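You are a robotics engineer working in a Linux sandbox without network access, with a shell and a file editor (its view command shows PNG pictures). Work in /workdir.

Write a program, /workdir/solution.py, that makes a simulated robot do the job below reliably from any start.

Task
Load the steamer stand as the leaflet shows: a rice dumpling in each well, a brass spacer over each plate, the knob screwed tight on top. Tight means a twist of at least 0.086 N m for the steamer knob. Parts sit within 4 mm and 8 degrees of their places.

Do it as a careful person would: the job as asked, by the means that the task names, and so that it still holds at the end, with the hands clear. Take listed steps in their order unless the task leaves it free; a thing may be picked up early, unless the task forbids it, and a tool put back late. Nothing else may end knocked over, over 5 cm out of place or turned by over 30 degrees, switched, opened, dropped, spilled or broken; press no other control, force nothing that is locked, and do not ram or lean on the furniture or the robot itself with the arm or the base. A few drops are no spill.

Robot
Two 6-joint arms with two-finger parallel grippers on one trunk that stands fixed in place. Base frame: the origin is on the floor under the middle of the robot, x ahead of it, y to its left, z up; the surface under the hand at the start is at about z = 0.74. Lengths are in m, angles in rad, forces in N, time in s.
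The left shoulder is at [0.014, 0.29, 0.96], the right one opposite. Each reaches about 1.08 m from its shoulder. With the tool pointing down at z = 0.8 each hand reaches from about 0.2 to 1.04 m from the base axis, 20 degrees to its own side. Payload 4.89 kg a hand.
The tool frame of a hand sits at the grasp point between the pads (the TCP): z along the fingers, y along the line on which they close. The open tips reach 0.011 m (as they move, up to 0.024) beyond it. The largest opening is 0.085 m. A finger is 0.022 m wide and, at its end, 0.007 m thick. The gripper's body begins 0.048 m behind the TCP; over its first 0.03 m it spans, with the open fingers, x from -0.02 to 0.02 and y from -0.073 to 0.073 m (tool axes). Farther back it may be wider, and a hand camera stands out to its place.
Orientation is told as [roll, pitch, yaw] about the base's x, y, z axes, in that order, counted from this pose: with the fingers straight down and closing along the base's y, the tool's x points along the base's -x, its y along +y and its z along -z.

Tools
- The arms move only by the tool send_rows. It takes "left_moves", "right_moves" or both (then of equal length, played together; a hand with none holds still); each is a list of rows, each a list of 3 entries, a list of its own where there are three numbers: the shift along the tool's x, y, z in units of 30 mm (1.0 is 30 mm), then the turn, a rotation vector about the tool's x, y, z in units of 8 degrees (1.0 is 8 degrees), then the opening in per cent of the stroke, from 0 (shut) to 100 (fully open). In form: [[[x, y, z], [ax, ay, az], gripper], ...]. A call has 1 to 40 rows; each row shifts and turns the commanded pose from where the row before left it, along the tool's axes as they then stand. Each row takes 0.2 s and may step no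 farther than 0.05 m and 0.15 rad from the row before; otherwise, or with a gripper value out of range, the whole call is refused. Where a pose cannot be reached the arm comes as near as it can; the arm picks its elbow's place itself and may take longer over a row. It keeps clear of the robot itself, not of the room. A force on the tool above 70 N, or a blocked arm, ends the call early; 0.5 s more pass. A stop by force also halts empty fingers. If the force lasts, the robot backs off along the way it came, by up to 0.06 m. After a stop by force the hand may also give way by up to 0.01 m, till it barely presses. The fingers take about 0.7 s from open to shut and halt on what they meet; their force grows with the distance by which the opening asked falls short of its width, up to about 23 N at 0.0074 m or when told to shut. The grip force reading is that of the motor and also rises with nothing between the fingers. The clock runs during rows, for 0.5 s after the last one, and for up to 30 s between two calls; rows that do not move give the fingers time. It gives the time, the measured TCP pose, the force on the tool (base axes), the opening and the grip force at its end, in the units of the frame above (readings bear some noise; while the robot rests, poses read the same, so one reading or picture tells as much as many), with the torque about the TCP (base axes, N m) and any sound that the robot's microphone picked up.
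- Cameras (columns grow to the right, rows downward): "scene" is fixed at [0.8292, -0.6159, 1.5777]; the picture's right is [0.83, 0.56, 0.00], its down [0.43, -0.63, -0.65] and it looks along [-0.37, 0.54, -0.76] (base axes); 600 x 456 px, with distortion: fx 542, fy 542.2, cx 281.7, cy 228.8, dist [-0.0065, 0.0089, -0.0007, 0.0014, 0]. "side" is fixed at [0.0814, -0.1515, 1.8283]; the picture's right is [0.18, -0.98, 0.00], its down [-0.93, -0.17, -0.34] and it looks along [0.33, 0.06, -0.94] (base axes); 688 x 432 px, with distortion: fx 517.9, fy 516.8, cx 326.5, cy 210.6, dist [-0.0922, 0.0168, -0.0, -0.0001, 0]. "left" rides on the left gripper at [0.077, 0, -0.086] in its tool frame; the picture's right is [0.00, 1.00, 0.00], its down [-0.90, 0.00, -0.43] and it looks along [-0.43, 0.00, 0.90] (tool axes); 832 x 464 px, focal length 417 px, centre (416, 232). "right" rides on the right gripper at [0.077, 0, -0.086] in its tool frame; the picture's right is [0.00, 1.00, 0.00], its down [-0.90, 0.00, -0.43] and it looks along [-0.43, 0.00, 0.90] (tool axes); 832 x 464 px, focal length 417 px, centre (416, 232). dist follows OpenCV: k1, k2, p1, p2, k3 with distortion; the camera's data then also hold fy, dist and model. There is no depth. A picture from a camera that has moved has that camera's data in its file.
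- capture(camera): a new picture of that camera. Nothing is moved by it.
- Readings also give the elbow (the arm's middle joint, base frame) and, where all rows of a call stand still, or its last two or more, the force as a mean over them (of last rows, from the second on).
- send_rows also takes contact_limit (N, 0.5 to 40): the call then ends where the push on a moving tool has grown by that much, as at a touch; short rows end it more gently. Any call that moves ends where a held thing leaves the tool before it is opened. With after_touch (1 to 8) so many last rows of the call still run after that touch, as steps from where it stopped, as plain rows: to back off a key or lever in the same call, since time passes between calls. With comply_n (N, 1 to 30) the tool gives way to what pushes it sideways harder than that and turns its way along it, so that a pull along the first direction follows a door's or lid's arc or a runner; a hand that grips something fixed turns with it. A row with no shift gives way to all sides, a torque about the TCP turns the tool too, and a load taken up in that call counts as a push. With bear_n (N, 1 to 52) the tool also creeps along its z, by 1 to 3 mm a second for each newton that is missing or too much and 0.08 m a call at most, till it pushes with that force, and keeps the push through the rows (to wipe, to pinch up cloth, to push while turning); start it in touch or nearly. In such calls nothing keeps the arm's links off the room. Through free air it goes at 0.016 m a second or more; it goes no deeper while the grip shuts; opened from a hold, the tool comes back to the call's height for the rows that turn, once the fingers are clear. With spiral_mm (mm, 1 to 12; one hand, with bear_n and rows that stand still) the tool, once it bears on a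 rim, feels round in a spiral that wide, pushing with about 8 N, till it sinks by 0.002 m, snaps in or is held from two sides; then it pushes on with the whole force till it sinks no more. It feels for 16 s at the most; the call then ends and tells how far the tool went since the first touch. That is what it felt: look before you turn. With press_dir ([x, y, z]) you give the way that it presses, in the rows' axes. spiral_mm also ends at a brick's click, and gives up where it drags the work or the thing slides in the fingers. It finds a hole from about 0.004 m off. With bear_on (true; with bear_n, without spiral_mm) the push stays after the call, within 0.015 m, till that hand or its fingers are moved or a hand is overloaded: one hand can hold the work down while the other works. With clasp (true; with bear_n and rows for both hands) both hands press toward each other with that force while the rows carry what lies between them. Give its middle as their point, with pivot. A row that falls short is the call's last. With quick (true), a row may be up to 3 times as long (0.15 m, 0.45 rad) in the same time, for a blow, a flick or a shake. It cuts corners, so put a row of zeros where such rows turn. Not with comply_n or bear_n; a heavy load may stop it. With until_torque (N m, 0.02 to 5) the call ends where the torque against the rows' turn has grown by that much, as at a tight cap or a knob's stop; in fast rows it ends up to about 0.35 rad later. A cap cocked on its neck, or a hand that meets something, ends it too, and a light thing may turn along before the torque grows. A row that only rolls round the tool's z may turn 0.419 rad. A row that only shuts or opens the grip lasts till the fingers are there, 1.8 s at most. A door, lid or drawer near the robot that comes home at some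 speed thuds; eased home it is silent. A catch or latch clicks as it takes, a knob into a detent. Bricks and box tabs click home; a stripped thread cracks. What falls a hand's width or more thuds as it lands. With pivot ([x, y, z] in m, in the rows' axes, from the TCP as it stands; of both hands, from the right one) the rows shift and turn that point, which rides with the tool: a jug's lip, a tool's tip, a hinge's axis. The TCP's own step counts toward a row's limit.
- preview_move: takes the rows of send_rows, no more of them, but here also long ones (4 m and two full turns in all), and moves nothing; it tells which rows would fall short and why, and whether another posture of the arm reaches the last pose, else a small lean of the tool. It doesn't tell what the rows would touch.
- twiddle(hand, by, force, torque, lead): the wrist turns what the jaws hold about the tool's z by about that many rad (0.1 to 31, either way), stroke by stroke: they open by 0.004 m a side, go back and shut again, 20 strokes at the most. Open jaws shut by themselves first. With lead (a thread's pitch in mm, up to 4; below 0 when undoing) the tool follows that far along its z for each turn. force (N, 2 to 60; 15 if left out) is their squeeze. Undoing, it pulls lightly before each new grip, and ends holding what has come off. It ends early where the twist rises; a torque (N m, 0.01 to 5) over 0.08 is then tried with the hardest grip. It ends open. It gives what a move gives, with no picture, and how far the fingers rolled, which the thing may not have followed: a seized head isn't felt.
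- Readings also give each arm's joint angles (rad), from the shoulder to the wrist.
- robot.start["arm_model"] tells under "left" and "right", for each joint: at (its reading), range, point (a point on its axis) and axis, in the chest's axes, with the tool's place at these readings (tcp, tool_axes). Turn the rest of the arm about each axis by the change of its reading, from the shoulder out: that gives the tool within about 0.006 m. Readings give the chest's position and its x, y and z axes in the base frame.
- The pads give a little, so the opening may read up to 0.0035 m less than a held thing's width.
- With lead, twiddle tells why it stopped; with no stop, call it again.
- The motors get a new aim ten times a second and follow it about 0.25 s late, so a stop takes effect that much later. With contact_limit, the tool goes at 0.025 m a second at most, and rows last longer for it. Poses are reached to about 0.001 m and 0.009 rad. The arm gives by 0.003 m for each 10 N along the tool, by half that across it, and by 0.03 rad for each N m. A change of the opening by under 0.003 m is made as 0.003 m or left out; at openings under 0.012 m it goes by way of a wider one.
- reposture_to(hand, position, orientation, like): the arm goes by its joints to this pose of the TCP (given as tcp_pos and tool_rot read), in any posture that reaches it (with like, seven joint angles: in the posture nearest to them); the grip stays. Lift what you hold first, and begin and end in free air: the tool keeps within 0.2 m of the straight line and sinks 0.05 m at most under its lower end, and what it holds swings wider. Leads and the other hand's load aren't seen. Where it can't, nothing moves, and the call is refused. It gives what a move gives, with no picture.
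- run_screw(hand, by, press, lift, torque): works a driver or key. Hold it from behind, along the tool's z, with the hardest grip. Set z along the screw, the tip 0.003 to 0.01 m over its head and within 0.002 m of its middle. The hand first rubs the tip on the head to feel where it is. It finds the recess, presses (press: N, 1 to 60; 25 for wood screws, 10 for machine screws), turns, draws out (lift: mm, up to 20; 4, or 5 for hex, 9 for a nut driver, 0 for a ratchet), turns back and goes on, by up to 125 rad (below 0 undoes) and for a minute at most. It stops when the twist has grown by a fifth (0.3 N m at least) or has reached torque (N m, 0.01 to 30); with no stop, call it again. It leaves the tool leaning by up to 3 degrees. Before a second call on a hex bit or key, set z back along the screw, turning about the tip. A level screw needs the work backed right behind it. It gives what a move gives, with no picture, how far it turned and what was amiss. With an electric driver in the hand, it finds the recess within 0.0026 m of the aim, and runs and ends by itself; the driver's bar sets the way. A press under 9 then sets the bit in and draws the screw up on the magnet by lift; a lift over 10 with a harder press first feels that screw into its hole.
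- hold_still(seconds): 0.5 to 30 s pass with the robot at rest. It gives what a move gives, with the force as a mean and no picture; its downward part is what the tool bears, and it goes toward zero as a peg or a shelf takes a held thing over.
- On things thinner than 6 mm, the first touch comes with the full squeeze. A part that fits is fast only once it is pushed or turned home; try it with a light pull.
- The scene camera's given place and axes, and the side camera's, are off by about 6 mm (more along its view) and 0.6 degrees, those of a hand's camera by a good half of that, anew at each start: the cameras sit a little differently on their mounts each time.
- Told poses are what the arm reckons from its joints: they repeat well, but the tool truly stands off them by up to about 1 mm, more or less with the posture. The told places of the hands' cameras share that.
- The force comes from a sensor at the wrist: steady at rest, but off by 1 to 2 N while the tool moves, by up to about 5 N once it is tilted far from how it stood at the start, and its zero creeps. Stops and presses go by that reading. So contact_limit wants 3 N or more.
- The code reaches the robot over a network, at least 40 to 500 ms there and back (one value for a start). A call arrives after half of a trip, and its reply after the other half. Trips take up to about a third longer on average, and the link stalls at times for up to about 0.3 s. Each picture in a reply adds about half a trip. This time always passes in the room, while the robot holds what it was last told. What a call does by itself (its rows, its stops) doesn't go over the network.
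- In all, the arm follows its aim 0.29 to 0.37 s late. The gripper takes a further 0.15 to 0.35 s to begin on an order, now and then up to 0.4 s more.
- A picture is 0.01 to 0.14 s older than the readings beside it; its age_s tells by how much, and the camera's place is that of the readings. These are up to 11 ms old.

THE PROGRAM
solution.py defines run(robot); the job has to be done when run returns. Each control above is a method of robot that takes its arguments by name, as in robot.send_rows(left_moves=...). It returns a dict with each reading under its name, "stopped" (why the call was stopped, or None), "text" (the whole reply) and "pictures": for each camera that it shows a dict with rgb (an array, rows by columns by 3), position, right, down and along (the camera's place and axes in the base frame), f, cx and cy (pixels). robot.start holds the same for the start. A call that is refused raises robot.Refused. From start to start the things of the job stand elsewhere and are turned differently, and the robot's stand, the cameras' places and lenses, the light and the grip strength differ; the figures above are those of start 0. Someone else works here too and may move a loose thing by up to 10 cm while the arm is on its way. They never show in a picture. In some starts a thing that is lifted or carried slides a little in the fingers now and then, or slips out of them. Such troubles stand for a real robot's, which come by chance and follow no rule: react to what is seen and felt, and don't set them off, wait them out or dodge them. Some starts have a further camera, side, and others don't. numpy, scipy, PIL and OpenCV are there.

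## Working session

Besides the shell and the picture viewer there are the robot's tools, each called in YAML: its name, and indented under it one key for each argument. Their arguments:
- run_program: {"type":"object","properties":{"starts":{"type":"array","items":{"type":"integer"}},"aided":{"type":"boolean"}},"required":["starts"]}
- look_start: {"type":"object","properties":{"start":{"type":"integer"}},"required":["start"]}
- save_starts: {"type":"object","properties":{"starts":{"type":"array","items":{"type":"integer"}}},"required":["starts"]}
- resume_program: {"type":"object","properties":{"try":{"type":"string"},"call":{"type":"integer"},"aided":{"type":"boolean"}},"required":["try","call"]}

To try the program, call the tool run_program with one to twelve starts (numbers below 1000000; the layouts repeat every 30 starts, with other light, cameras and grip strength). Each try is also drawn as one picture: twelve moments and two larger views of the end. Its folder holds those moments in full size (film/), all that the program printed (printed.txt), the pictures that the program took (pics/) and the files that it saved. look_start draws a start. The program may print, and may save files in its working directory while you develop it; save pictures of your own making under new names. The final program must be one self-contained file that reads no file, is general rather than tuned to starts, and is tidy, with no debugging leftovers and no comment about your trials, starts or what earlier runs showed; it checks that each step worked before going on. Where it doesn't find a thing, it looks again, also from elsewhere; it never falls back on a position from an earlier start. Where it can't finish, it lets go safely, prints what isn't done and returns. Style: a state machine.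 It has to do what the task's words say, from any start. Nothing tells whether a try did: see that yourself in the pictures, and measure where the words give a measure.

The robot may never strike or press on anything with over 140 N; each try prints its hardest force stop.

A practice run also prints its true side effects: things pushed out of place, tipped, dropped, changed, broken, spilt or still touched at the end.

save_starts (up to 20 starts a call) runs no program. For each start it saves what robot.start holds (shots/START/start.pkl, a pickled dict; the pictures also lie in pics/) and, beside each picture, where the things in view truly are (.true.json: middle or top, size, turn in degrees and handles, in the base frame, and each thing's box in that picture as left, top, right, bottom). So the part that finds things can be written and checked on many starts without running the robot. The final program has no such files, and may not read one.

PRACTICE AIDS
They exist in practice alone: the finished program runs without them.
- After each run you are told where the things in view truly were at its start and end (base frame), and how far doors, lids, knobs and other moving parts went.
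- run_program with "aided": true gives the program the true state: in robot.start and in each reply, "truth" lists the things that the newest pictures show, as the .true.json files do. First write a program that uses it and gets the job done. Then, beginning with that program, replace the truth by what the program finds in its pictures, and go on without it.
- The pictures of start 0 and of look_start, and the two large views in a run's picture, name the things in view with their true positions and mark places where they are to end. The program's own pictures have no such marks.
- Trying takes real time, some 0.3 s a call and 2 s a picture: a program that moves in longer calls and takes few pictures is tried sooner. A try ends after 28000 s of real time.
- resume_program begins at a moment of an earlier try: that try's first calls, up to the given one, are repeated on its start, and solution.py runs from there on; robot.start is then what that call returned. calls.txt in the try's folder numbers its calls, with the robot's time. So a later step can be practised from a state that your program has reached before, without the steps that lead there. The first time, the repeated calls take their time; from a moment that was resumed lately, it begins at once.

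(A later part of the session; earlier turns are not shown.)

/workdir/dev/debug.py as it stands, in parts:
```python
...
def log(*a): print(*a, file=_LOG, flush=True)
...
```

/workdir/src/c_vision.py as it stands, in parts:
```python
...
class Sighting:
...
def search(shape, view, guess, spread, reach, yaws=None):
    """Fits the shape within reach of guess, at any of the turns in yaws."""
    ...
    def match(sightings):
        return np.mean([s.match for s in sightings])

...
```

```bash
        shifts = np.vstack([shifts + (0, side, 0) for side in (-0.0007, 0, 0.0007)]) @ hand.pose.rot.T
        yaws = range(-21, 22, 3) if shape is PLATE else shape.yaws
        tries = [Pose(guess.pos, guess.rot @ about_z(yaw)) for yaw in yaws]
        sighting = best_fit(shape, view, tries, shifts, doubt(0.002, 0.002, 3))
        if sighting.match < 0.35:
            raise Trouble("the part is not seen in the fingers")
        turned = Pose(guess.pos, guess.rot @ about_z(wrap(sighting.pose.yaw - guess.yaw)))
        part = fuse([sighting], turned, doubt(0.0008, 0.002, 3))[0]
        if shape is not PLATE:
            part = Pose(part.pos, swing(guess.rot[:, 2], part.rot[:, 2]) @ guess.rot)
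        self.held = hand.pose.inverse() @ part

    def sight_past_held(self, view):
        skin = (self.hand.pose @ self.held).place(SKINS[self.shape.name])
        return self.scene.sight_top(self.hand, self.hand.without_fingers(view).without([skin], 8))

    def take(self, grasp, part):
        """Goes down to grasp from just above it and shuts the fingers on the part, which has the given pose."""
        hand = self.hand
        hand.move(grasp.shifted(UP * 0.028))
        if hand.descend(grasp, 3.5):
            self.scene.distrust(self.part)
            raise Trouble("the fingers met something on the way down")
        hand.grip(self.grip.shut_to, gently=self.shape is DUMPLING)
        self.grasp, self.held = hand.pose, self.hold(hand.pose, part)
        self.held.pos[1] = 0.0
        self.feel_held()
        self.scene.dumplings = {well: s for well, s in self.scene.dumplings.items() if s is not self.part}

    def let_go(self, retreat):
        self.held = self.release = None
        self.hand.grip(max(self.grip.let_go, self.hand.width + 0.004), gently=self.shape is DUMPLING)
        self.hand.move(self.hand.pose.shifted(retreat), stride=0.02)

    def put_down(self, release):
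        self.hand.travel(release.shifted(UP * 0.015))
        self.hand.descend(release, 3, 0.003)
        self.let_go(0.05 * UP)

    def foot(self):
        return (self.hand.pose @ self.held).pos[2]

    def come_over_rod(self):
        self.hand.move(self.over_seat(ROD_TOP + 0.014, self.held), stride=0.02)
        self.hand.move(self.over_seat(ROD_TOP + 0.005, self.held), stride=0.005)

    def feel_for_rod(self):
        down = (-UP @ self.hand.pose.rot).tolist()
        self.hand.send([[[0, 0, 0], [0, 0, 0], self.hand.percent]] * 2, bear_n=4, spiral_mm=4, press_dir=down)

    def sits(self, view):
        """Whether the view shows the plate, spacer or knob in its place. A plate becomes the stack's new top."""
        scene = self.scene
        if self.shape is PLATE:
            seat = self.seat(self.stagger())
            sighting = search(PLATES_ON_ROD[self.tier], view, seat, doubt(0.004, 0.002, 1), 0.008, range(-60, 60, 3))
            if not convinces(sighting) or abs(sighting.pose.pos[2] - seat.pos[2]) > 0.003:
                return False
            scene.plates, scene.dumplings = self.tier + 1, {}
            scene.note_top(self.hand, [sighting])
            return True
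        below = scene.sight_top(self.hand, view)
        if not below:
            return False
        scene.note_top(self.hand, [below])
        seat = self.seat(0)
        sighting = best_fit(self.shape, view, [Pose(seat.pos, about_z(yaw)) for yaw in self.shape.yaws],
                            np.outer(np.arange(-3, 11) * 0.001, UP), doubt(0.0005, 0.003))
        return convinces(sighting) and np.linalg.norm(sighting.pose.pos - seat.pos) < 0.003

    def side_view(self):
        hand = self.hand
        yaw = hand.neutral(Pose(self.scene.top.pos, tool(0)))
        hand.travel(raised(hand.viewpoint(self.seat(0).pos, 0.26, 15, yaw)), FULL_OPENING)
        return hand.look()

    # ------------------------------------------------------------ the states

    def find_stand(self):
        scene = self.scene
        scene.seek_stack(self.hands["left"], np.array([0.52, 0.15, TABLE]))
        scene.leaflet = at_height(scene.top.pos, TABLE) + np.array(
            [[0.16 + 0.35 * z, y, z] for y in np.arange(-0.26, 0.26, 0.02) for z in np.arange(0.02, 0.28, 0.02)])
        scene.area = {side: scene.top.pos + (-0.02, 0.27 * hand.sign, 0) for side, hand in self.hands.items()}
        return self.find_part

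    def find_part(self):
        hand, scene, name = self.hand, self.scene, self.shape.name
        if scene.plates and not hand.calibrated:
            scene.view_stack(hand)
            scene.calibrate(hand, scene.top_shape, scene.top)
        if self.lost and self.shape is not PLATE:
            self.choices = scene.strays(hand, name)
            if self.choices:
                return self.inspect
        self.lost = False
        for point in scene.lookouts(hand, scene.area[hand.side]):
            scene.survey(hand, point, name)
            self.choices = [s for s in scene.things if s.shape.name == name and self.misses_at(s) < 3]
            if self.choices and not hand.calibrated:
                return self.calibrate_on_board
            if any(scene.trusts(s) for s in self.choices):
                self.choices = [s for s in self.choices if scene.trusts(s)]
                return self.plan
            if self.choices:
                return self.inspect
        raise Defeat(f"no {name} is to be seen")

    def calibrate_on_board(self):
        plate = min(self.choices, key=lambda s: apart(s.pose.pos, (0.6, 0.3)) + self.misses_at(s))
        self.scene.area[self.hand.side] = np.mean([s.pose.pos for s in self.choices], 0)
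        self.misses.append(plate.pose.pos)
        self.scene.calibrate(self.hand, PLATE, plate.pose)
        self.misses.pop()
        return self.find_part

    def inspect(self):
        """Finds out how a part lies that may have fallen over."""
        scene, tumble = self.scene, TUMBLES[self.shape.name]
        part = self.part = max(self.choices, key=lambda s: s.match - 0.2 * self.misses_at(s))
        self.misses.append(part.pose.pos)
        views = scene.low_views(self.hand, part)
        if len(views) < 2:
            raise Trouble("the part cannot be seen from the side")
        pose, match = attitude(tumble, views, at_height(middle_of(part), scene.floor_at(middle_of(part))))
        if match < 0.45:
            raise Trouble("the part is not where it was")
        if pose.lean > 20 or scene.on_stack(pose.pos):
            part.pose = pose
            return self.set_upright
        self.misses.pop()
        part.pose = Pose(at_height(middle_of(part), scene.floor_at(pose.pos)))
        part.shape, self.choices = self.shape, [part]
        scene.upright.append(part.pose.pos)
        return self.plan

    def set_upright(self):
        """Takes a fallen part, turns it as far toward upright as the hand can and sets it on the tray."""
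        hand = self.hand
        self.count_try("a fallen one is set upright")
        for _, grasp, release in self.rightings()[:30]:
            if hand.reaches(hand.route(grasp) + [raised(grasp), raised(release), release]):
                hand.travel(grasp.shifted(UP * 0.045), self.grip.open_to)
                self.take(grasp, self.part.pose)
                self.misses.pop()
                self.release = release
                self.put_down(release)
                return self.find_part
        raise Trouble("no grasp is within reach")

    def plan(self):
        """Chooses the part, the grasp and the way of setting it down, all within the arm's reach."""
        hand, options = self.hand, []
        for part in self.choices:
            obstacles = self.obstacles_near(part.pose.pos, part)
            for yaw in range(-180, 180, 10):
                for rank, rise in enumerate(self.grip.rises):
                    grasp = self.grasp_pose(part.pose, yaw, rise)
                    cost = self.awkwardness(grasp, self.grip.open_to, obstacles)
                    if cost < math.inf and self.shape is PLATE:
                        cost += min([way[0] for way in self.berths(part, self.hold(grasp, part.pose))], default=math.inf)
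                    options.append((cost + 0.6 * rank + 4 * (1 - part.match) + 2 * self.misses_at(part), part, grasp))
        for _, part, grasp in cheapest(options)[:24]:
            way = hand.route(grasp) + self.way_out(grasp, part)
            if hand.reaches(way) and self.choose_berth(part, self.hold(grasp, part.pose), way, 3):
                self.part, self.grasp = part, grasp
                return self.pick
        self.misses += [part.pose.pos for part in self.choices]
        raise Trouble("no grasp is within reach")

    def pick(self):
        hand, first = self.hand, self.part
        self.misses.append(first.pose.pos)
        hand.travel(self.grasp.shifted(UP * 0.045), self.grip.open_to)
        if self.shape is PLATE:
            close = search(PLATE, hand.look(), first.pose, doubt(0.003, 0.002, 3), 0.008, (-3, 0, 3))
        else:
            close = search(self.shape, hand.look(), first.pose, doubt(0.003, 0.0002), 0.008)
        if not convinces(close) or apart(close.pose.pos, first.pose.pos) > 0.006:
            raise Trouble("the part is not where it was")
        part = fuse([first, close], first.pose, doubt(0.01, 0.003, 3))[0] if self.shape is PLATE else close.pose
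        self.take(self.grasp.shifted(part.pos - first.pose.pos), part)
        self.misses.pop()
        return self.carry

    def carry(self):
        *low, high = self.way_out(self.hand.pose, self.part)
        self.hand.move(*low, stride=0.015)
        self.feel_held()
        self.hand.move(high, self.hovers(self.held)[0], stride=0.03)
        return self.aim

    def aim(self):
        """Measures the held part and the stack from just above the rod."""
        hand, sightings = self.hand, []
        for hover in self.hovers(self.held):
            if np.abs(hover.step_from(hand.pose)).max() > 0.012:
                hand.move(hover, stride=0.03)
            self.feel_held()
            view = hand.look(hide_fingers=False)
            if self.shape is not DUMPLING:
                self.sight_held(view)
            sightings.append(self.sight_past_held(view))
        if not sightings[-1]:
            return self.follow_stand
        self.scene.note_top(hand, [s for s in sightings if s])
        return {"dumpling": self.set_dumpling, "knob": self.screw_knob}.get(self.shape.name, self.thread)

    def follow_stand(self):
        """The stand is not where it was: the free hand finds it again."""
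        self.count_try("the stand is not where it was")
        scene = self.scene
        scout = scene.other(self.hand)
        view = scene.seek_stack(scout, scene.top.pos)
        if scene.plates:
            scene.read_wells(view)
        scout.park()
        if not self.choose_berth(self.part, self.held, [], 36):
            raise Defeat("the stand is out of reach")
        return self.aim

    def thread(self):
        """Slides a plate or a spacer down the rod."""
        hand, seat = self.hand, self.seat().pos[2]
        self.come_over_rod()
        if hand.feel(self.over_seat(max(ROD_TOP - 0.012, seat + 0.005), self.held), 4, 0.004):
            self.feel_for_rod()
            if self.foot() > ROD_TOP - 0.006:
                raise Trouble("the hole did not find the rod")
        for force in (5, 7, 9):
            if not hand.feel(hand.pose.shifted(UP * (seat - 0.006 - self.foot())), force):
                raise Trouble("the part is not on the rod")
            if self.foot() < seat + 0.003:
                self.let_go(-0.07 * hand.pose.rot[:, 2])
                return self.check
        raise Trouble("the part does not go down to its place")

    def set_dumpling(self):
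        hand = self.hand
        hand.move(self.over_seat(self.seat().pos[2] + 0.04, self.held), stride=0.03)
        self.feel_held()
        sighting = self.sight_past_held(hand.look(hide_fingers=False))
        if not sighting:
            raise Trouble("the plate is not seen under the dumpling")
        self.scene.note_top(hand, [sighting])
        goal = self.off_floor(self.seat() @ self.held.inverse())
        hand.move(goal.shifted(UP * 0.012), stride=0.01)
        if hand.feel(goal, 3, 0.002) and hand.pose.pos[2] > goal.pos[2] + 0.006:
            raise Trouble("the dumpling met something over its well")
        self.let_go(0.04 * UP)
        return self.check

    def screw_knob(self):
        self.come_over_rod()
        if not self.hand.feel(self.over_seat(ROD_TOP - 0.008, self.held), 4, 0.003):
            raise Trouble("the knob missed the rod")
        if self.foot() > ROD_TOP - 0.001:
            self.feel_for_rod()
        return self.tighten

    def tighten(self):
        hand = self.hand
        for _ in range(6):
            reply = self.robot.twiddle(hand=hand.side, by=10, force=15, torque=TWIST, lead=1.0)
            hand.note(reply)
            hand.opening = hand.width
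            if "torque asked for" in (reply["stopped"] or ""):
                self.let_go(0.04 * UP)
                return self.check
        raise Trouble("the knob does not come tight")

    def check(self):
        """Looks whether the step is done, and goes on or tries it again."""
        hand, scene = self.hand, self.scene
        if self.shape is DUMPLING:
            filled = len(scene.dumplings)
            scene.read_wells(scene.view_stack(hand))
            self.choices = scene.badly_seated()
            if self.choices:
                self.count_try("it is off the middle of its well")
                return self.plan
            if len(scene.dumplings) <= filled:
                self.count_try("it is not seen in its well")
                self.lost = True
                return self.find_part
            done = len(scene.dumplings) == 3
        elif self.sits(hand.look()) or self.sits(self.side_view()):
            done = True
        else:
            self.count_try("it is not seen in its place")
            return self.find_part
        self.tries, self.misses, self.lost = 0, [], False
        if done:
            print(f"{self.label}: done")
            if self.step + 1 == len(STEPS):
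                return self.finish
            self.step += 1
        return self.find_part

    def recover(self):
        """Backs off. With the part still in the fingers it goes on; else it looks how things stand."""
        hand = self.hand
        if self.holds():
            hand.move(raised(hand.pose), stride=0.02)
            if self.release is None:
                return self.aim
            self.put_down(self.release)
            return self.find_part
        if self.held is not None:
            self.lost, self.held, self.release = True, None, None
            self.scene.distrust(self.part)
        if hand.opening < self.grip.open_to:
            hand.grip(self.grip.open_to)
        hand.move(raised(hand.pose), stride=0.02)
        if self.scene.leaflet is None:
            return self.find_stand
        return self.check if self.lost and self.shape is not DUMPLING else self.find_part

    def finish(self):
        for hand in self.hands.values():
            hand.park()
        print("The steamer stand is loaded and the knob is tight.")

    def give_up(self, reason):
        """Puts back what is held, takes the hands away and tells what is left undone."""
        actions = [lambda: self.put_down(self.grasp)] if self.holds() else []
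        for action in actions + [hand.park for hand in self.hands.values()]:
            try:
                action()
            except (Trouble, self.robot.Refused) as trouble:
                print(f"While clearing away: {trouble}")
        undone = ["the knob" if shape is KNOB else f"the {shape.name}{'s' * (shape is DUMPLING)} of tier {tier + 1}"
                  for shape, tier in STEPS[self.step:]]
        print(f"Stopped because {reason}. Not done: {', '.join(undone)}.")


def run(robot):
    Loader(robot).run()
E
python3 - <<'E'
import sys; sys.path.insert(0,'/workdir/dev')
from sub import sub
sub('dev/debug.py',[
('''    f = getattr(Loader, name)
    def g(self, *a, **k):
        _ST['state']''','''    C = Loader if hasattr(Loader, name) else Scene; f = getattr(C, name)
    def g(me, *a, **k):
        self = _ST['L']; sc = self.scene
        _ST['state']'''),
('try: r = f(self, *a, **k)','try: r = f(me, *a, **k)'),
('wrap(self.top.yaw+self.seat_yaw)','wrap(sc.top.yaw+self.seat_yaw)'),
('self.obstacles(self.part)','sc.obstacles(self.part)'),
("if name == 'check' and self.dumplings: log('      wells', {w: (s.pose.pos - self.top.place(WELLS[w])) * 1000 for w, s in self.dumplings.items()})",
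 "if name == 'check' and sc.dumplings: log('      wells', {w: (s.pose.pos - sc.top.place(WELLS[w])) * 1000 for w, s in sc.dumplings.items()}, 'last', self.well, f'{wrap(sc.top.yaw + self.seat_yaw):.0f}')"),
('setattr(Loader, name, g)','setattr(C, name, g)'),
('_wrap_state(_n) if hasattr(Loader, _n) else None','_wrap_state(_n) if hasattr(Loader, _n) or hasattr(Scene, _n) else None'),
('Loader.sight_held, Loader.note_top\ndef','Loader.sight_held, Scene.note_top\ndef'),
('self.top_shape()[0]','self.top_shape'),
('Loader.sight_held, Loader.note_top = _held, _top','''Loader.sight_held, Scene.note_top = _held, _top
_att0, _fallen0 = attitude, detect_fallen
def attitude(tumble, views, point):
    _ST['quiet'] = True; pose, m = _att0(tumble, views, point); _ST['quiet'] = False
    log(f"      attitude m={m:.2f} lean={pose.lean:.0f} az={bearing(pose.rot[:,2]):.0f} at {tumble.middle(pose)*1000} {_near(tumble.shape, pose)}")
    for P in _ST['pics'][-len(views):]: P['fits'].append((f'TUMBLES["{tumble.shape.name}"].shape', pose.pos, pose.rot, m)); P['point'] = point
    return pose, m
def detect_fallen(tumble, view, z):
    F = _fallen0(tumble, view, z)
    log('      fallen', tumble.shape.name, ' '.join(f'{s.match:.2f}@{middle_of(s)[0]:.3f},{middle_of(s)[1]:.3f}' for s in distinct(F))); return F
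def _hook(L): pass'''),
('''    L = Loader(_Robot(robot))
''','''    L = _ST['L'] = Loader(_Robot(robot)); _hook(L)
'''),
("or [f'PLATES_ON_ROD[{PLATES_ON_ROD.index(s.shape)}]']","or [f'PLATES_ON_ROD[{PLATES_ON_ROD.index(s.shape)}]' if s.shape in PLATES_ON_ROD else f'TUMBLES[\"{s.shape.name}\"].shape']"),
])
sub('dev/build.sh',[("seek_stack set_upright turn_plate find_fallen","seek_stack set_upright turn_plate inspect strays give_up")])
E
dev/build.sh; python3 - <<'E'
exec(open('/workdir/dev/lib.py').read())
v=view_of('013_start23',174)
for nm in ('spacer','knob','dumpling'):
    t=time.time(); F=distinct(detect_fallen(TUMBLES[nm],v,0.743)); print(nm,[(round(s.match,2),middle_of(s),round(bearing(s.pose.rot[:,2]))) for s in F],round(time.time()-t,1))
for sh in (SPACER,KNOB): print([(round(s.match,2),s.pose.pos) for s in detect(sh,v,0.743)])
for r in ('013_start23','013_start5'):
    F=fits_of(r); i=[n for n,p in F.items() if p['state'].startswith('inspect')]
    T=pickle.load(open(f'runs/{r}/truth.pkl','rb'))
    for k,t in enumerate(T):
        if 2*k+1<len(i):
            t0=time.time(); p,m=attitude(TUMBLES[t['name'].split()[1]],[view_of(r,n) for n in i[2*k:2*k+2]],at_height(t['centre'],0.744))
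            print(t['name'],t['tilt'],round(p.lean),round(bearing(p.rot[:,2])),round(m,2),round(time.time()-t0,1))
E
```

```text
1713 solution.py
spacer [(np.float64(0.81), array([ 0.31, -0.23,  0.75]), 126), (np.float64(0.77), array([ 0.36, -0.12,  0.75]), -9)] 7.2
knob [(np.float64(0.94), array([ 0.36, -0.29,  0.76]), -6)] 9.7
dumpling [(np.float64(0.91), array([ 0.57, -0.32,  0.76]), 0), (np.float64(0.89), array([ 0.31, -0.14,  0.76]), -86), (np.float64(0.83), array([ 0.57, -0.15,  0.76]), 21), (np.float64(0.83), array([ 0.51, -0.28,  0.76]), -115), (np.float64(0.81), array([ 0.57, -0.25,  0.76]), 55), (np.float64(0.78), array([ 0.41, -0.29,  0.76]), -55), (np.float64(0.77), array([ 0.49, -0.12,  0.76]), -6), (np.float64(0.72), array([ 0.47, -0.2 ,  0.76]), -47), (np.float64(0.67), array([ 0.41, -0.22,  0.76]), 121)] 9.2
[(np.float64(0.98), array([ 0.36, -0.21,  0.74]))]
[]
brass spacer 90 89 -10 0.86 0.5
rice dumpling 143 148 140 0.94 1.0
rice dumpling 143 146 53 1.0 1.0
rice dumpling 42 44 80 0.97 1.0
rice dumpling 13 5 156 0.98 1.0
rice dumpling 92 93 59 0.89 1.0
brass spacer 90 91 -52 0.89 0.4
rice dumpling 142 42 -140 0.91 1.0
brass spacer 90 90 123 0.94 0.4
rice dumpling 42 39 2 0.97 1.0
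rice dumpling 143 145 75 0.95 1.0
rice dumpling 92 96 9 0.99 1.0
rice dumpling 92 93 56 0.91 1.1
```

```bash
cd /workdir; cat > dev/rep.py <<'E'
import sys,re,glob
for r in sorted(glob.glob(f'/workdir/runs/{sys.argv[1]}*')):
    try: L=open(r+'/log.txt').read().split('\n')
    except Exception: continue
    print('==',r.split('/')[-1], [l for l in L if re.match(r'\w+ \[',l)][-1])
    st=''
    for i,l in enumerate(L):
        if re.match(r'\w+ \[',l): st=re.sub(r' cpu.*','',l)
        if '!!' in l: print('  ',i+1,st,l.strip()[:110])
        elif 'spiral_mm' in l: print('  ',i+1,st,'SPIRAL')
        elif 'attitude' in l: print('  ',i+1,l.strip()[:120])
        elif re.match(r'follow_stand|set_upright',l): print('  ',i+1,st)
        elif 'held [' in l:
            m=re.search(r'moved \[([^\]]*)\] \[([^\]]*)\]',l); d=[abs(float(x)) for x in m[1].split()]; a=[abs(float(x)) for x in m[2].split()]
            if max(d)>2.5 or max(a)>4: print('  ',i+1,st,l.strip()[:130])
E
```

```text
(no output)
```

run_program:
  starts: [23,5,0,13]
  aided: true

```text
start 23: the program ran to its end; ended at 1241 s after 617 calls; force stops 0; side effects: dumpling broken; dumpling broken; dumpling broken; picture: runs/014_start23/film.png
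truly, at the start (base frame, m): steamer stand middle [0.498, 0.0, 0.819], turned -92.0 degrees; steamer plate middle [0.37, 0.376, 0.762], turned -90.0 degrees; rice dumpling middle [0.309, -0.137, 0.761], turned -106.0 degrees; rice dumpling middle [0.412, -0.222, 0.761], turned 128.0 degrees; rice dumpling middle [0.412, -0.294, 0.761], turned 165.0 degrees; brass spacer middle [0.359, -0.136, 0.753], turned 36.0 degrees; steamer plate middle [0.37, 0.206, 0.762], turned -70.0 degrees; rice dumpling middle [0.472, -0.133, 0.761], turned -30.0 degrees; rice dumpling middle [0.481, -0.221, 0.761], turned 128.0 degrees; rice dumpling middle [0.515, -0.286, 0.761], turned 105.0 degrees; brass spacer middle [0.357, -0.206, 0.753], turned -177.0 degrees; steamer plate middle [0.532, 0.291, 0.762], turned -50.0 degrees; rice dumpling middle [0.574, -0.151, 0.761], turned -135.0 degrees; rice dumpling middle [0.55, -0.22, 0.761], turned 128.0 degrees; rice dumpling middle [0.576, -0.32, 0.761], turned -32.0 degrees; brass spacer middle [0.317, -0.213, 0.753], turned -38.0 degrees
truly, at the end (base frame, m): steamer stand middle [0.495, -0.003, 0.819], turned -92.0 degrees; steamer plate middle [0.495, -0.003, 0.858], turned -133.0 degrees; rice dumpling middle [0.485, -0.045, 0.818], turned -79.0 degrees; rice dumpling middle [0.454, -0.015, 0.772], turned 141.0 degrees; rice dumpling middle [0.536, 0.007, 0.818], turned -169.0 degrees; brass spacer middle [0.359, -0.136, 0.753], turned 36.0 degrees; steamer plate middle [0.495, -0.003, 0.766], turned -14.0 degrees; rice dumpling middle [0.525, -0.027, 0.865], turned -132.0 degrees; rice dumpling middle [0.525, -0.034, 0.772], turned -127.0 degrees; rice dumpling middle [0.504, 0.037, 0.864], turned -107.0 degrees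; brass spacer middle [0.495, -0.004, 0.789], turned -112.0 degrees; steamer plate middle [0.495, -0.003, 0.812], turned -73.0 degrees; rice dumpling middle [0.505, 0.039, 0.772], turned 141.0 degrees; rice dumpling middle [0.455, -0.016, 0.864], turned 148.0 degrees; rice dumpling middle [0.463, 0.026, 0.818], turned -55.0 degrees; brass spacer middle [0.495, -0.003, 0.835], turned 39.0 degrees
plate of tier 1: done
dumpling of tier 1: the fingers do not hold the part
dumpling of tier 1: a fallen one is set upright
dumpling of tier 1: the fingers do not hold the part
dumpling of tier 1: done
spacer of tier 1: done
plate of tier 2: done
dumpling of tier 2: stopped in row 3 (right hand): the held thing left the tool; the commanded pose is now the measured one
dumpling of tier 2: done
spacer of tier 2: done
plate of tier 3: the stand is not where it was
plate of tier 3: done
dumpling of tier 3: the fingers do not hold the part
dumpling of tier 3: the part is not where it was
dumpling of tier 3: the part is not where it was
dumpling of tier 3: the part is not where it was
dumpling of tier 3: the part is not where it was
dumpling of tier 3: the part is not where it was
dumpling of tier 3: the part cannot be seen from the side
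dumpling of tier 3: the part is not where it was
dumpling of tier 3: the part cannot be seen from the side
dumpling of tier 3: the part cannot be seen from the side
dumpling of tier 3: the part cannot be seen from the side
Stopped because too many tries. Not done: the dumplings of tier 3, the spacer of tier 3, the knob.

start 5: the program ran to its end; ended at 800 s after 482 calls; force stops 0; side effects: none; picture: runs/014_start5/film.png
truly, at the start (base frame, m): steamer stand middle [0.478, 0.042, 0.819], turned -170.0 degrees; steamer plate middle [0.32, 0.422, 0.762], turned -96.0 degrees; rice dumpling middle [0.36, -0.109, 0.761], turned -22.0 degrees; rice dumpling middle [0.37, -0.175, 0.761], turned 127.0 degrees; rice dumpling middle [0.321, -0.272, 0.761], turned -65.0 degrees; brass spacer middle [0.294, -0.075, 0.753], turned -147.0 degrees; steamer plate middle [0.303, 0.253, 0.762], turned -76.0 degrees; rice dumpling middle [0.439, -0.103, 0.761], turned 90.0 degrees; rice dumpling middle [0.439, -0.175, 0.761], turned 127.0 degrees; rice dumpling middle [0.439, -0.247, 0.761], turned 164.0 degrees; brass spacer middle [0.292, -0.145, 0.753], turned 90.0 degrees; steamer plate middle [0.473, 0.321, 0.762], turned -56.0 degrees; rice dumpling middle [0.514, -0.074, 0.761], turned -50.0 degrees; rice dumpling middle [0.501, -0.163, 0.761], turned 17.0 degrees; rice dumpling middle [0.508, -0.265, 0.761], turned -127.0 degrees; brass spacer middle [0.292, -0.199, 0.753], turned 90.0 degrees
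truly, at the end (base frame, m): steamer stand middle [0.479, 0.041, 0.819], turned -170.0 degrees; steamer plate middle [0.479, 0.041, 0.858], turned 103.0 degrees; rice dumpling middle [0.449, 0.072, 0.818], turned -76.0 degrees; rice dumpling middle [0.437, 0.03, 0.772], turned 130.0 degrees; rice dumpling middle [0.321, -0.272, 0.761], turned -65.0 degrees; brass spacer middle [0.479, 0.04, 0.789], turned 157.0 degrees; steamer plate middle [0.479, 0.041, 0.812], turned 163.0 degrees; rice dumpling middle [0.509, 0.01, 0.772], turned -172.0 degrees; rice dumpling middle [0.521, 0.051, 0.818], turned 138.0 degrees; rice dumpling middle [0.493, 0.082, 0.772], turned 61.0 degrees; brass spacer middle [0.479, 0.041, 0.835], turned -176.0 degrees; steamer plate middle [0.48, 0.041, 0.766], turned -136.0 degrees; rice dumpling middle [0.491, 0.081, 0.864], turned -66.0 degrees; rice dumpling middle [0.467, 0.0, 0.818], turned 62.0 degrees; rice dumpling middle [0.438, 0.031, 0.864], turned -161.0 degrees; brass spacer middle [0.292, -0.199, 0.753], turned 90.0 degrees
plate of tier 1: done
dumpling of tier 1: done
spacer of tier 1: done
plate of tier 2: done
dumpling of tier 2: done
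spacer of tier 2: done
plate of tier 3: done
dumpling of tier 3: no grasp is within reach
dumpling of tier 3: no grasp is within reach
dumpling of tier 3: no grasp is within reach
dumpling of tier 3: the part is not where it was
dumpling of tier 3: the part is not where it was
dumpling of tier 3: the part is not where it was
dumpling of tier 3: the part is not where it was
dumpling of tier 3: the part is not where it was
dumpling of tier 3: the part is not where it was
dumpling of tier 3: the part is not where it was
dumpling of tier 3: the part is not where it was
Stopped because too many tries. Not done: the dumplings of tier 3, the spacer of tier 3, the knob.

start 0: the program ran to its end; ended at 1656 s after 671 calls; force stops 0; side effects: none; picture: runs/014_start0/film.png
truly, at the start (base frame, m): steamer stand middle [0.45, 0.025, 0.819], turned -78.0 degrees; steamer plate middle [0.38, 0.379, 0.762], turned -93.0 degrees; rice dumpling middle [0.393, -0.126, 0.761], turned -34.0 degrees; rice dumpling middle [0.423, -0.21, 0.761], turned 42.0 degrees; rice dumpling middle [0.42, -0.297, 0.761], turned 164.0 degrees; brass spacer middle [0.319, -0.126, 0.753], turned 49.0 degrees; steamer plate middle [0.372, 0.209, 0.762], turned -73.0 degrees; rice dumpling middle [0.476, -0.134, 0.761], turned 70.0 degrees; rice dumpling middle [0.513, -0.228, 0.761], turned -139.0 degrees; rice dumpling middle [0.489, -0.297, 0.761], turned 164.0 degrees; brass spacer middle [0.336, -0.209, 0.753], turned -153.0 degrees; steamer plate middle [0.538, 0.287, 0.762], turned -53.0 degrees; rice dumpling middle [0.558, -0.153, 0.761], turned 90.0 degrees; rice dumpling middle [0.581, -0.257, 0.761], turned -99.0 degrees; rice dumpling middle [0.557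, -0.32, 0.761], turned 120.0 degrees; brass spacer middle [0.342, -0.249, 0.753], turned 90.0 degrees
truly, at the end (base frame, m): steamer stand middle [0.448, 0.024, 0.819], turned -78.0 degrees; steamer plate middle [0.448, 0.025, 0.812], turned 158.0 degrees; rice dumpling middle [0.422, 0.057, 0.818], turned -21.0 degrees; rice dumpling middle [0.406, 0.018, 0.772], turned 51.0 degrees; rice dumpling middle [0.405, 0.018, 0.864], turned -167.0 degrees; brass spacer middle [0.448, 0.024, 0.835], turned 137.0 degrees; steamer plate middle [0.448, 0.024, 0.858], turned -142.0 degrees; rice dumpling middle [0.432, -0.015, 0.818], turned 48.0 degrees; rice dumpling middle [0.475, -0.011, 0.772], turned -31.0 degrees; rice dumpling middle [0.491, 0.029, 0.818], turned -168.0 degrees; brass spacer middle [0.448, 0.024, 0.789], turned -75.0 degrees; steamer plate middle [0.449, 0.024, 0.766], turned -142.0 degrees; rice dumpling middle [0.465, 0.064, 0.772], turned -25.0 degrees; rice dumpling middle [0.463, 0.064, 0.864], turned -57.0 degrees; rice dumpling middle [0.474, -0.009, 0.864], turned 164.0 degrees; brass spacer middle [0.342, -0.249, 0.753], turned 90.0 degrees
plate of tier 1: done
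dumpling of tier 1: done
spacer of tier 1: done
plate of tier 2: stopped in row 5 (left hand): the held thing left the tool; the commanded pose is now the measured one
plate of tier 2: it is not seen in its place
plate of tier 2: done
dumpling of tier 2: the fingers do not hold the part
dumpling of tier 2: done
spacer of tier 2: done
plate of tier 3: done
dumpling of tier 3: done
spacer of tier 3: the right hand fell short of its pose
spacer of tier 3: the right hand fell short of its pose
spacer of tier 3: the right hand fell short of its pose
spacer of tier 3: the part cannot be seen from the side
spacer of tier 3: the right hand fell short of its pose
spacer of tier 3: the right hand fell short of its pose
spacer of tier 3: the right hand fell short of its pose
spacer of tier 3: the right hand fell short of its pose
spacer of tier 3: the right hand fell short of its pose
spacer of tier 3: the right hand fell short of its pose
spacer of tier 3: the right hand fell short of its pose
Stopped because too many tries. Not done: the spacer of tier 3, the knob.

start 13: the program ran to its end; ended at 112 s after 72 calls; force stops 0; side effects: none; picture: runs/014_start13/film.png
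truly, at the start (base frame, m): steamer stand middle [0.794, 0.033, 0.819], turned -96.0 degrees; steamer plate middle [0.726, 0.415, 0.762], turned -88.0 degrees; rice dumpling middle [0.77, -0.103, 0.761], turned 90.0 degrees; rice dumpling middle [0.77, -0.175, 0.761], turned 127.0 degrees; rice dumpling middle [0.77, -0.247, 0.761], turned 164.0 degrees; brass spacer middle [0.692, -0.091, 0.753], turned 90.0 degrees; steamer plate middle [0.731, 0.245, 0.762], turned -68.0 degrees; rice dumpling middle [0.839, -0.103, 0.761], turned 90.0 degrees; rice dumpling middle [0.839, -0.175, 0.761], turned 127.0 degrees; rice dumpling middle [0.841, -0.264, 0.761], turned -134.0 degrees; brass spacer middle [0.692, -0.145, 0.753], turned 90.0 degrees; steamer plate middle [0.89, 0.335, 0.762], turned -48.0 degrees; rice dumpling middle [0.908, -0.103, 0.761], turned 90.0 degrees; rice dumpling middle [0.908, -0.175, 0.761], turned 127.0 degrees; rice dumpling middle [0.908, -0.247, 0.761], turned 164.0 degrees; brass spacer middle [0.692, -0.199, 0.753], turned 90.0 degrees
truly, at the end (base frame, m): steamer stand middle [0.794, 0.033, 0.819], turned -96.0 degrees; steamer plate middle [0.795, 0.033, 0.766], turned -132.0 degrees; rice dumpling middle [0.77, -0.103, 0.761], turned 90.0 degrees; rice dumpling middle [0.77, -0.175, 0.761], turned 127.0 degrees; rice dumpling middle [0.77, -0.247, 0.761], turned 164.0 degrees; brass spacer middle [0.692, -0.091, 0.753], turned 90.0 degrees; steamer plate middle [0.731, 0.245, 0.762], turned -68.0 degrees; rice dumpling middle [0.839, -0.103, 0.761], turned 90.0 degrees; rice dumpling middle [0.839, -0.175, 0.761], turned 127.0 degrees; rice dumpling middle [0.841, -0.264, 0.761], turned -134.0 degrees; brass spacer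 middle [0.692, -0.145, 0.753], turned 90.0 degrees; steamer plate middle [0.89, 0.335, 0.762], turned -48.0 degrees; rice dumpling middle [0.908, -0.103, 0.761], turned 90.0 degrees; rice dumpling middle [0.908, -0.175, 0.761], turned 127.0 degrees; rice dumpling middle [0.908, -0.247, 0.761], turned 164.0 degrees; brass spacer middle [0.692, -0.199, 0.753], turned 90.0 degrees
plate of tier 1: done
dumpling of tier 1: the right hand fell short of its pose
dumpling of tier 1: the right hand fell short of its pose
dumpling of tier 1: the right hand fell short of its pose
dumpling of tier 1: the right hand fell short of its pose
dumpling of tier 1: the right hand fell short of its pose
dumpling of tier 1: the right hand fell short of its pose
dumpling of tier 1: the right hand fell short of its pose
dumpling of tier 1: the right hand fell short of its pose
dumpling of tier 1: the right hand fell short of its pose
dumpling of tier 1: the right hand fell short of its pose
dumpling of tier 1: the right hand fell short of its pose
Stopped because too many tries. Not done: the dumplings of tier 1, the spacer of tier 1, the plate of tier 2, the dumplings of tier 2, the spacer of tier 2, the plate of tier 3, the dumplings of tier 3, the spacer of tier 3, the knob.
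```

```bash
cd /workdir; python3 dev/rep.py 014
```

```text
== 014_start0 give_up [spacer of tier 3] t=1652.5 call=670 cpu=640
   265 thread [spacer of tier 1] t=241.9 call=154 SPIRAL
   291 carry [plate of tier 2] t=282.6 call=172 !! Trouble stopped in row 5 (left hand): the held thing left the tool; the commanded pose is now the measured 
   321 aim [plate of tier 2] t=314.2 call=189 held [21.6 -0.1 36.6] moved [-0.3 -0.  -3.3] [-0.9 -0.9 -1.5] err=[-0.2  0.   1.6] tilt=2 dyaw=-1.4
   355 attitude m=0.88 lean=2 az=158 at [ 487.9 -297.   758.8] err=[-1.2  0.1  2.3] tilt=0
   411 attitude m=0.88 lean=0 az=90 at [ 555.8 -320.   758.6] err=[-1.2  0.   2.1] tilt=0
   426 pick [dumpling of tier 2] t=432.7 call=249 !! Trouble the fingers do not hold the part
   451 attitude m=0.90 lean=2 az=-168 at [ 474.7 -134.1  758.7] err=[-1.4 -0.2  2.2] tilt=0
   507 attitude m=0.87 lean=2 az=-107 at [ 391.8 -126.1  758.5] err=[-1.3 -0.2  2. ] tilt=0
   564 attitude m=0.95 lean=1 az=76 at [ 317.7 -126.1  753.7] err=[-1.3 -0.1  0.7] tilt=0
   655 attitude m=0.89 lean=1 az=103 at [ 419.  -297.3  758.7] err=[-1.  -0.2  2.2] tilt=0
   711 attitude m=0.87 lean=1 az=-178 at [ 579.9 -257.1  758.5] err=[-1.3 -0.1  2. ] tilt=0
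   769 attitude m=0.80 lean=1 az=125 at [ 556.5 -319.8  758.5] err=[-1.5 -0.8  2. ] tilt=0
   830 inspect [spacer of tier 3] t=936.3 call=503 !! Trouble the right hand fell short of its pose
   852 inspect [spacer of tier 3] t=975.3 call=516 !! Trouble the right hand fell short of its pose
   874 inspect [spacer of tier 3] t=1013.2 call=529 !! Trouble the right hand fell short of its pose
   909 inspect [spacer of tier 3] t=1063.1 call=544 !! Trouble the part cannot be seen from the side
   956 find_part [spacer of tier 3] t=1082.3 call=558 !! Trouble the right hand fell short of its pose
   1003 find_part [spacer of tier 3] t=1173.7 call=574 !! Trouble the right hand fell short of its pose
   1050 find_part [spacer of tier 3] t=1257.2 call=590 !! Trouble the right hand fell short of its pose
   1097 find_part [spacer of tier 3] t=1339.5 call=606 !! Trouble the right hand fell short of its pose
   1131 inspect [spacer of tier 3] t=1460.6 call=630 !! Trouble the right hand fell short of its pose
   1178 find_part [spacer of tier 3] t=1484.6 call=639 !! Trouble the right hand fell short of its pose
   1225 find_part [spacer of tier 3] t=1569.1 call=655 !! Trouble the right hand fell short of its pose
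== 014_start13 give_up [dumpling of tier 1] t=107.5 call=71 cpu=10
   83 find_part [dumpling of tier 1] t=76.7 call=49 !! Trouble the right hand fell short of its pose
   88 find_part [dumpling of tier 1] t=87.5 call=52 !! Trouble the right hand fell short of its pose
   93 find_part [dumpling of tier 1] t=89.7 call=54 !! Trouble the right hand fell short of its pose
   98 find_part [dumpling of tier 1] t=91.8 call=56 !! Trouble the right hand fell short of its pose
   103 find_part [dumpling of tier 1] t=93.8 call=58 !! Trouble the right hand fell short of its pose
   108 find_part [dumpling of tier 1] t=95.9 call=60 !! Trouble the right hand fell short of its pose
   113 find_part [dumpling of tier 1] t=98.0 call=62 !! Trouble the right hand fell short of its pose
   118 find_part [dumpling of tier 1] t=100.1 call=64 !! Trouble the right hand fell short of its pose
   123 find_part [dumpling of tier 1] t=102.2 call=66 !! Trouble the right hand fell short of its pose
   128 find_part [dumpling of tier 1] t=104.3 call=68 !! Trouble the right hand fell short of its pose
   133 find_part [dumpling of tier 1] t=106.4 call=70 !! Trouble the right hand fell short of its pose
== 014_start23 give_up [dumpling of tier 3] t=1228.2 call=616 cpu=346
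   49 aim [plate of tier 1] t=43.9 call=30 held [18.7 -0.  35. ] moved [-0.1 -0.  -0.8] [ 0.2 -0.1 -6. ] err=[ 1.1 -0.2 -0. ] tilt=0 dyaw=-0.2
   163 aim [dumpling of tier 1] t=154.7 call=103 !! Trouble the fingers do not hold the part
   182 attitude m=0.72 lean=2 az=134 at [527.7 -31.9 769.9] err=[-1.4 -0.7  2.4] tilt=1
   183 set_upright [dumpling of tier 1] t=185.7 call=116
   274 pick [dumpling of tier 1] t=279.0 call=166 !! Trouble the fingers do not hold the part
   482 carry [dumpling of tier 2] t=486.8 call=291 !! Trouble stopped in row 3 (right hand): the held thing left the tool; the commanded pose is now the measured
   620 thread [spacer of tier 2] t=601.2 call=364 SPIRAL
   657 follow_stand [plate of tier 3] t=648.5 call=387
   710 attitude m=0.91 lean=4 az=-128 at [ 548.  -220.5  759.6] err=[-1.2 -0.7  3.1] tilt=0
   766 attitude m=0.72 lean=1 az=150 at [ 407.2 -172.1  759.2] err=[-1.8 -0.1  2.7] tilt=0
   822 attitude m=0.81 lean=2 az=-89 at [ 469.7 -133.7  759.4] err=[-2.3 -0.9  2.9] tilt=0
   840 aim [dumpling of tier 3] t=861.5 call=502 !! Trouble the fingers do not hold the part
   865 attitude m=0.22 lean=118 az=143 at [ 303.3 -120.   762.8] err=[-153.9 -102.6  -11.3] tilt=1
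   866 inspect [dumpling of tier 3] t=876.8 call=508 !! Trouble the part is not where it was
   883 attitude m=0.21 lean=43 az=92 at [ 301.9 -119.2  762.6] err=[-152.2 -101.2   -6.1] tilt=1
   884 inspect [dumpling of tier 3] t=910.7 call=520 !! Trouble the part is not where it was
   901 attitude m=0.27 lean=132 az=20 at [ 223.2 -173.5  757.3] err=[-227.6 -157.3  -17.7] tilt=1
   902 inspect [dumpling of tier 3] t=945.6 call=532 !! Trouble the part is not where it was
   919 attitude m=0.24 lean=47 az=123 at [ 303.2 -120.7  762.4] err=[-152.5 -103.    -6.5] tilt=1
   920 inspect [dumpling of tier 3] t=981.2 call=544 !! Trouble the part is not where it was
   937 attitude m=0.20 lean=152 az=-51 at [220.3 -58.6 761. ] err=[-232.4  -45.2  -15. ] tilt=1
   938 inspect [dumpling of tier 3] t=1015.0 call=556 !! Trouble the part is not where it was
   965 inspect [dumpling of tier 3] t=1075.5 call=572 !! Trouble the part cannot be seen from the side
   982 attitude m=0.30 lean=145 az=0 at [ 221.9 -170.6  759.4] err=[-229.5 -155.6  -16.3] tilt=1
   983 inspect [dumpling of tier 3] t=1089.7 call=579 !! Trouble the part is not where it was
   1008 inspect [dumpling of tier 3] t=1150.2 call=595 !! Trouble the part cannot be seen from the side
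   1034 inspect [dumpling of tier 3] t=1187.5 call=604 !! Trouble the part cannot be seen from the side
   1058 inspect [dumpling of tier 3] t=1228.2 call=615 !! Trouble the part cannot be seen from the side
== 014_start5 give_up [dumpling of tier 3] t=795.2 call=481 cpu=132
   640 plan [dumpling of tier 3] t=574.7 call=367 !! Trouble no grasp is within reach
   650 plan [dumpling of tier 3] t=579.1 call=370 !! Trouble no grasp is within reach
   660 plan [dumpling of tier 3] t=583.6 call=373 !! Trouble no grasp is within reach
   690 pick [dumpling of tier 3] t=602.0 call=384 !! Trouble the part is not where it was
   720 pick [dumpling of tier 3] t=627.8 call=397 !! Trouble the part is not where it was
   750 pick [dumpling of tier 3] t=653.5 call=410 !! Trouble the part is not where it was
   780 pick [dumpling of tier 3] t=677.2 call=423 !! Trouble the part is not where it was
   805 pick [dumpling of tier 3] t=697.9 call=434 !! Trouble the part is not where it was
   835 pick [dumpling of tier 3] t=721.2 call=447 !! Trouble the part is not where it was
   875 pick [dumpling of tier 3] t=758.5 call=464 !! Trouble the part is not where it was
   910 pick [dumpling of tier 3] t=788.5 call=479 !! Trouble the part is not where it was
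```

```bash
cd /workdir; f=runs/014_start23/log.txt; sed -n '146,168p;183,200p;262,277p;470,486p;828,843p' $f | cut -c1-150 | grep -v "look right"
```

```text
      grasp p=[ 509.6 -287.   773.3] yaw=0 twist=0 well=2 seat_yaw=115 gap=10.2
pick [dumpling of tier 1] t=128.9 call=91 cpu=14
    #92 t=134.8 r [ 509.6 -286.1  818.6] w=47.5 g=0.1 Fz=1.5 
      fit dumpling m=1.00 sh=1.00 sp=0 p=[ 515.7 -285.7  744.1] lean=0.0 err=[0.7 0.3 0.6] tilt=0 OK
    #94 t=135.9 r [ 511.7 -284.7  801.4] w=47.5 g=0.1 Fz=1.2 
    #95 t=137.8 r [ 512.1 -286.4  773.6] w=47.5 g=0.1 Fz=0.9 contact_limit=3.5 
    #96 t=139.4 r [ 512.  -286.4  773.7] w=44.9 g=0.0 Fz=0.9 
    #97 t=141.0 r [ 512.  -286.4  773.7] w=41.5 g=0.0 Fz=0.8 
    #98 t=142.5 r [ 512.  -286.4  773.7] w=37.6 g=0.0 Fz=1.0 
    #99 t=144.1 r [ 512.  -286.4  773.7] w=35.2 g=0.6 Fz=1.2 
    #100 t=145.9 r [ 511.7 -286.4  774.1] w=31.9 g=0.0 Fz=0.8 {'stopped': 'stopped in row 1 (right hand): the held thing left the tool', 'stopped in r
    #101 t=146.8 r [ 511.7 -286.4  774. ] w=32.4 g=0.9 Fz=1.0 
carry [dumpling of tier 1] t=146.8 call=101 cpu=14
    #102 t=148.6 r [ 511.6 -286.4  820.5] w=32.4 g=0.7 Fz=0.3 
    #103 t=154.7 r [530.  -34.8 955.1] w=32.4 g=0.4 Fz=0.2 
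aim [dumpling of tier 1] t=154.7 call=103 cpu=14
  !! Trouble the fingers do not hold the part
recover [dumpling of tier 1] t=154.7 call=103 cpu=14
    #104 t=156.0 r [530.4 -35.  954.9] w=47.3 g=0.0 Fz=0.2 {'heard': 'thud'}
    #105 t=156.9 r [530.3 -35.5 961.4] w=47.3 g=0.0 Fz=0.4 
find_part [dumpling of tier 1] t=156.9 call=105 cpu=14
strays [dumpling of tier 1] t=156.9 call=105 cpu=14
set_upright [dumpling of tier 1] t=185.7 call=116 cpu=26
    #118 t=195.8 r [534.5 -37.3 834.2] w=47.3 g=0.0 Fz=0.5 
    #119 t=196.7 r [534.9 -38.3 818.1] w=47.3 g=0.0 Fz=0.8 
    #120 t=198.7 r [533.8 -38.5 789.9] w=47.3 g=0.1 Fz=0.7 contact_limit=3.5 
    #121 t=200.2 r [533.8 -38.5 790. ] w=44.4 g=0.1 Fz=0.7 
    #122 t=201.8 r [533.8 -38.5 790. ] w=41.3 g=0.0 Fz=0.7 
    #123 t=203.4 r [533.8 -38.5 790. ] w=38.4 g=0.2 Fz=1.0 
    #124 t=204.9 r [533.8 -38.5 790. ] w=34.3 g=0.0 Fz=0.7 
    #125 t=206.5 r [533.9 -38.5 790.1] w=31.6 g=1.2 Fz=1.0 
    #126 t=210.2 r [ 414.4 -178.   793.8] w=31.6 g=0.7 Fz=0.8 
    #127 t=212.2 r [ 414.4 -178.7  778.9] w=31.6 g=1.4 Fz=1.3 contact_limit=3 
    #128 t=213.8 r [ 414.3 -178.6  778.9] w=34.8 g=0.0 Fz=0.3 
    #129 t=215.3 r [ 414.3 -178.6  778.9] w=37.6 g=0.1 Fz=0.3 
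    #130 t=216.9 r [ 414.3 -178.6  778.9] w=40.8 g=0.0 Fz=0.6 
    #131 t=218.5 r [ 414.3 -178.6  778.9] w=44.9 g=0.1 Fz=0.3 
    #132 t=219.8 r [ 415.  -177.9  829. ] w=44.9 g=0.1 Fz=-0.1 
find_part [dumpling of tier 1] t=219.8 call=132 cpu=28
strays [dumpling of tier 1] t=219.8 call=132 cpu=28
pick [dumpling of tier 1] t=279.0 call=166 cpu=44
    #167 t=284.5 r [ 544.1 -221.   818. ] w=47.3 g=0.0 Fz=1.6 
      fit dumpling m=0.92 sh=1.00 sp=0 p=[ 550.1 -220.2  744.1] lean=0.0 err=[ 0.1 -0.2  0.6] tilt=0 OK
    #169 t=285.6 r [ 545.9 -220.7  801.7] w=47.3 g=0.2 Fz=1.3 
    #170 t=287.6 r [ 546.  -220.9  773.7] w=47.3 g=0.0 Fz=1.5 contact_limit=3.5 
    #171 t=289.1 r [ 545.9 -220.9  773.8] w=44.4 g=0.1 Fz=1.6 
    #172 t=290.7 r [ 545.9 -220.9  773.7] w=41.3 g=0.0 Fz=1.6 
    #173 t=292.3 r [ 545.9 -220.9  773.8] w=38.4 g=0.0 Fz=1.5 
    #174 t=293.9 r [ 545.9 -220.9  773.9] w=34.8 g=0.9 Fz=2.0 
    #175 t=296.2 r [ 545.7 -220.8  773.2] w=34.0 g=0.1 Fz=1.7 {'stopped': 'stopped in row 1 (right hand): the held thing left the tool', 'stopped in r
    #176 t=297.8 r [ 545.7 -220.8  773.5] w=41.5 g=0.0 Fz=1.6 
  !! Trouble the fingers do not hold the part
recover [dumpling of tier 1] t=297.8 call=176 cpu=44
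    #177 t=299.1 r [ 545.7 -220.8  773.5] w=47.5 g=0.1 Fz=1.7 
    #178 t=301.8 r [ 546.1 -220.7  960.8] w=47.5 g=0.1 Fz=0.4 
    #283 t=476.5 r [ 471.  -134.6  817.7] w=47.3 g=0.0 Fz=0.9 
      fit dumpling m=0.92 sh=1.00 sp=0 p=[ 470.6 -132.6  744.3] lean=0.0 err=[-1.4  0.4  0.8] tilt=0 OK
    #285 t=477.6 r [ 471.1 -132.6  802.2] w=47.3 g=0.0 Fz=0.9 
    #286 t=479.6 r [ 471.6 -132.6  773.4] w=47.3 g=0.0 Fz=1.0 contact_limit=3.5 
    #287 t=481.1 r [ 471.6 -132.6  773.4] w=43.9 g=0.0 Fz=0.8 
    #288 t=482.7 r [ 471.6 -132.6  773.4] w=41.3 g=0.0 Fz=0.9 
    #289 t=484.3 r [ 471.6 -132.6  773.4] w=37.9 g=0.1 Fz=0.9 
    #290 t=485.9 r [ 471.6 -132.6  773.1] w=37.6 g=0.1 Fz=1.1 
    #291 t=486.8 r [ 471.7 -132.6  773.3] w=29.5 g=20.6 Fz=2.0 
carry [dumpling of tier 2] t=486.8 call=291 cpu=69
    #292 t=487.9 r [ 471.4 -136.8  792.7] w=31.6 g=0.1 Fz=0.0 {'stopped': 'stopped in row 3 (right hand): the held thing left the tool', 'stopped in r
  !! Trouble stopped in row 3 (right hand): the held thing left the tool; the commanded pose is now the measured one
recover [dumpling of tier 2] t=487.9 call=292 cpu=69
    #293 t=489.2 r [ 471.3 -137.   793. ] w=47.5 g=0.2 Fz=0.2 
    #294 t=491.7 r [ 470.6 -136.8  961.6] w=47.5 g=0.1 Fz=0.3 
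find_part [dumpling of tier 2] t=491.7 call=294 cpu=69
      fit dumpling m=0.77 sh=1.00 sp=0 p=[ 469.9 -132.1  743.9] lean=0.0 err=[-2.1  0.9  0.4] tilt=0 OK
    #494 t=844.5 r [ 470.9 -132.4  801.5] w=47.3 g=0.0 Fz=1.1 
    #495 t=846.4 r [ 470.6 -132.6  773.7] w=47.3 g=0.0 Fz=1.4 contact_limit=3.5 
    #496 t=848.0 r [ 470.5 -132.6  773.7] w=44.4 g=0.0 Fz=1.3 
    #497 t=849.6 r [ 470.5 -132.6  773.7] w=41.3 g=0.0 Fz=1.4 
    #498 t=851.1 r [ 470.5 -132.6  773.7] w=38.4 g=0.0 Fz=1.1 
    #499 t=852.7 r [ 470.6 -132.6  773.7] w=34.3 g=0.0 Fz=1.3 
    #500 t=854.3 r [ 470.5 -132.6  773.7] w=31.9 g=0.6 Fz=1.8 
carry [dumpling of tier 3] t=854.3 call=500 cpu=132
    #501 t=856.2 r [ 470.3 -148.3  820.9] w=31.9 g=1.8 Fz=0.1 
    #502 t=861.5 r [525.6 -32.  954.6] w=31.9 g=0.5 Fz=0.9 
aim [dumpling of tier 3] t=861.5 call=502 cpu=132
  !! Trouble the fingers do not hold the part
recover [dumpling of tier 3] t=861.5 call=502 cpu=132
    #503 t=863.1 r [525.6 -32.  954.6] w=47.5 g=0.0 Fz=1.3 
    #504 t=864.0 r [525.8 -32.2 961.2] w=47.5 g=0.0 Fz=1.1 
```

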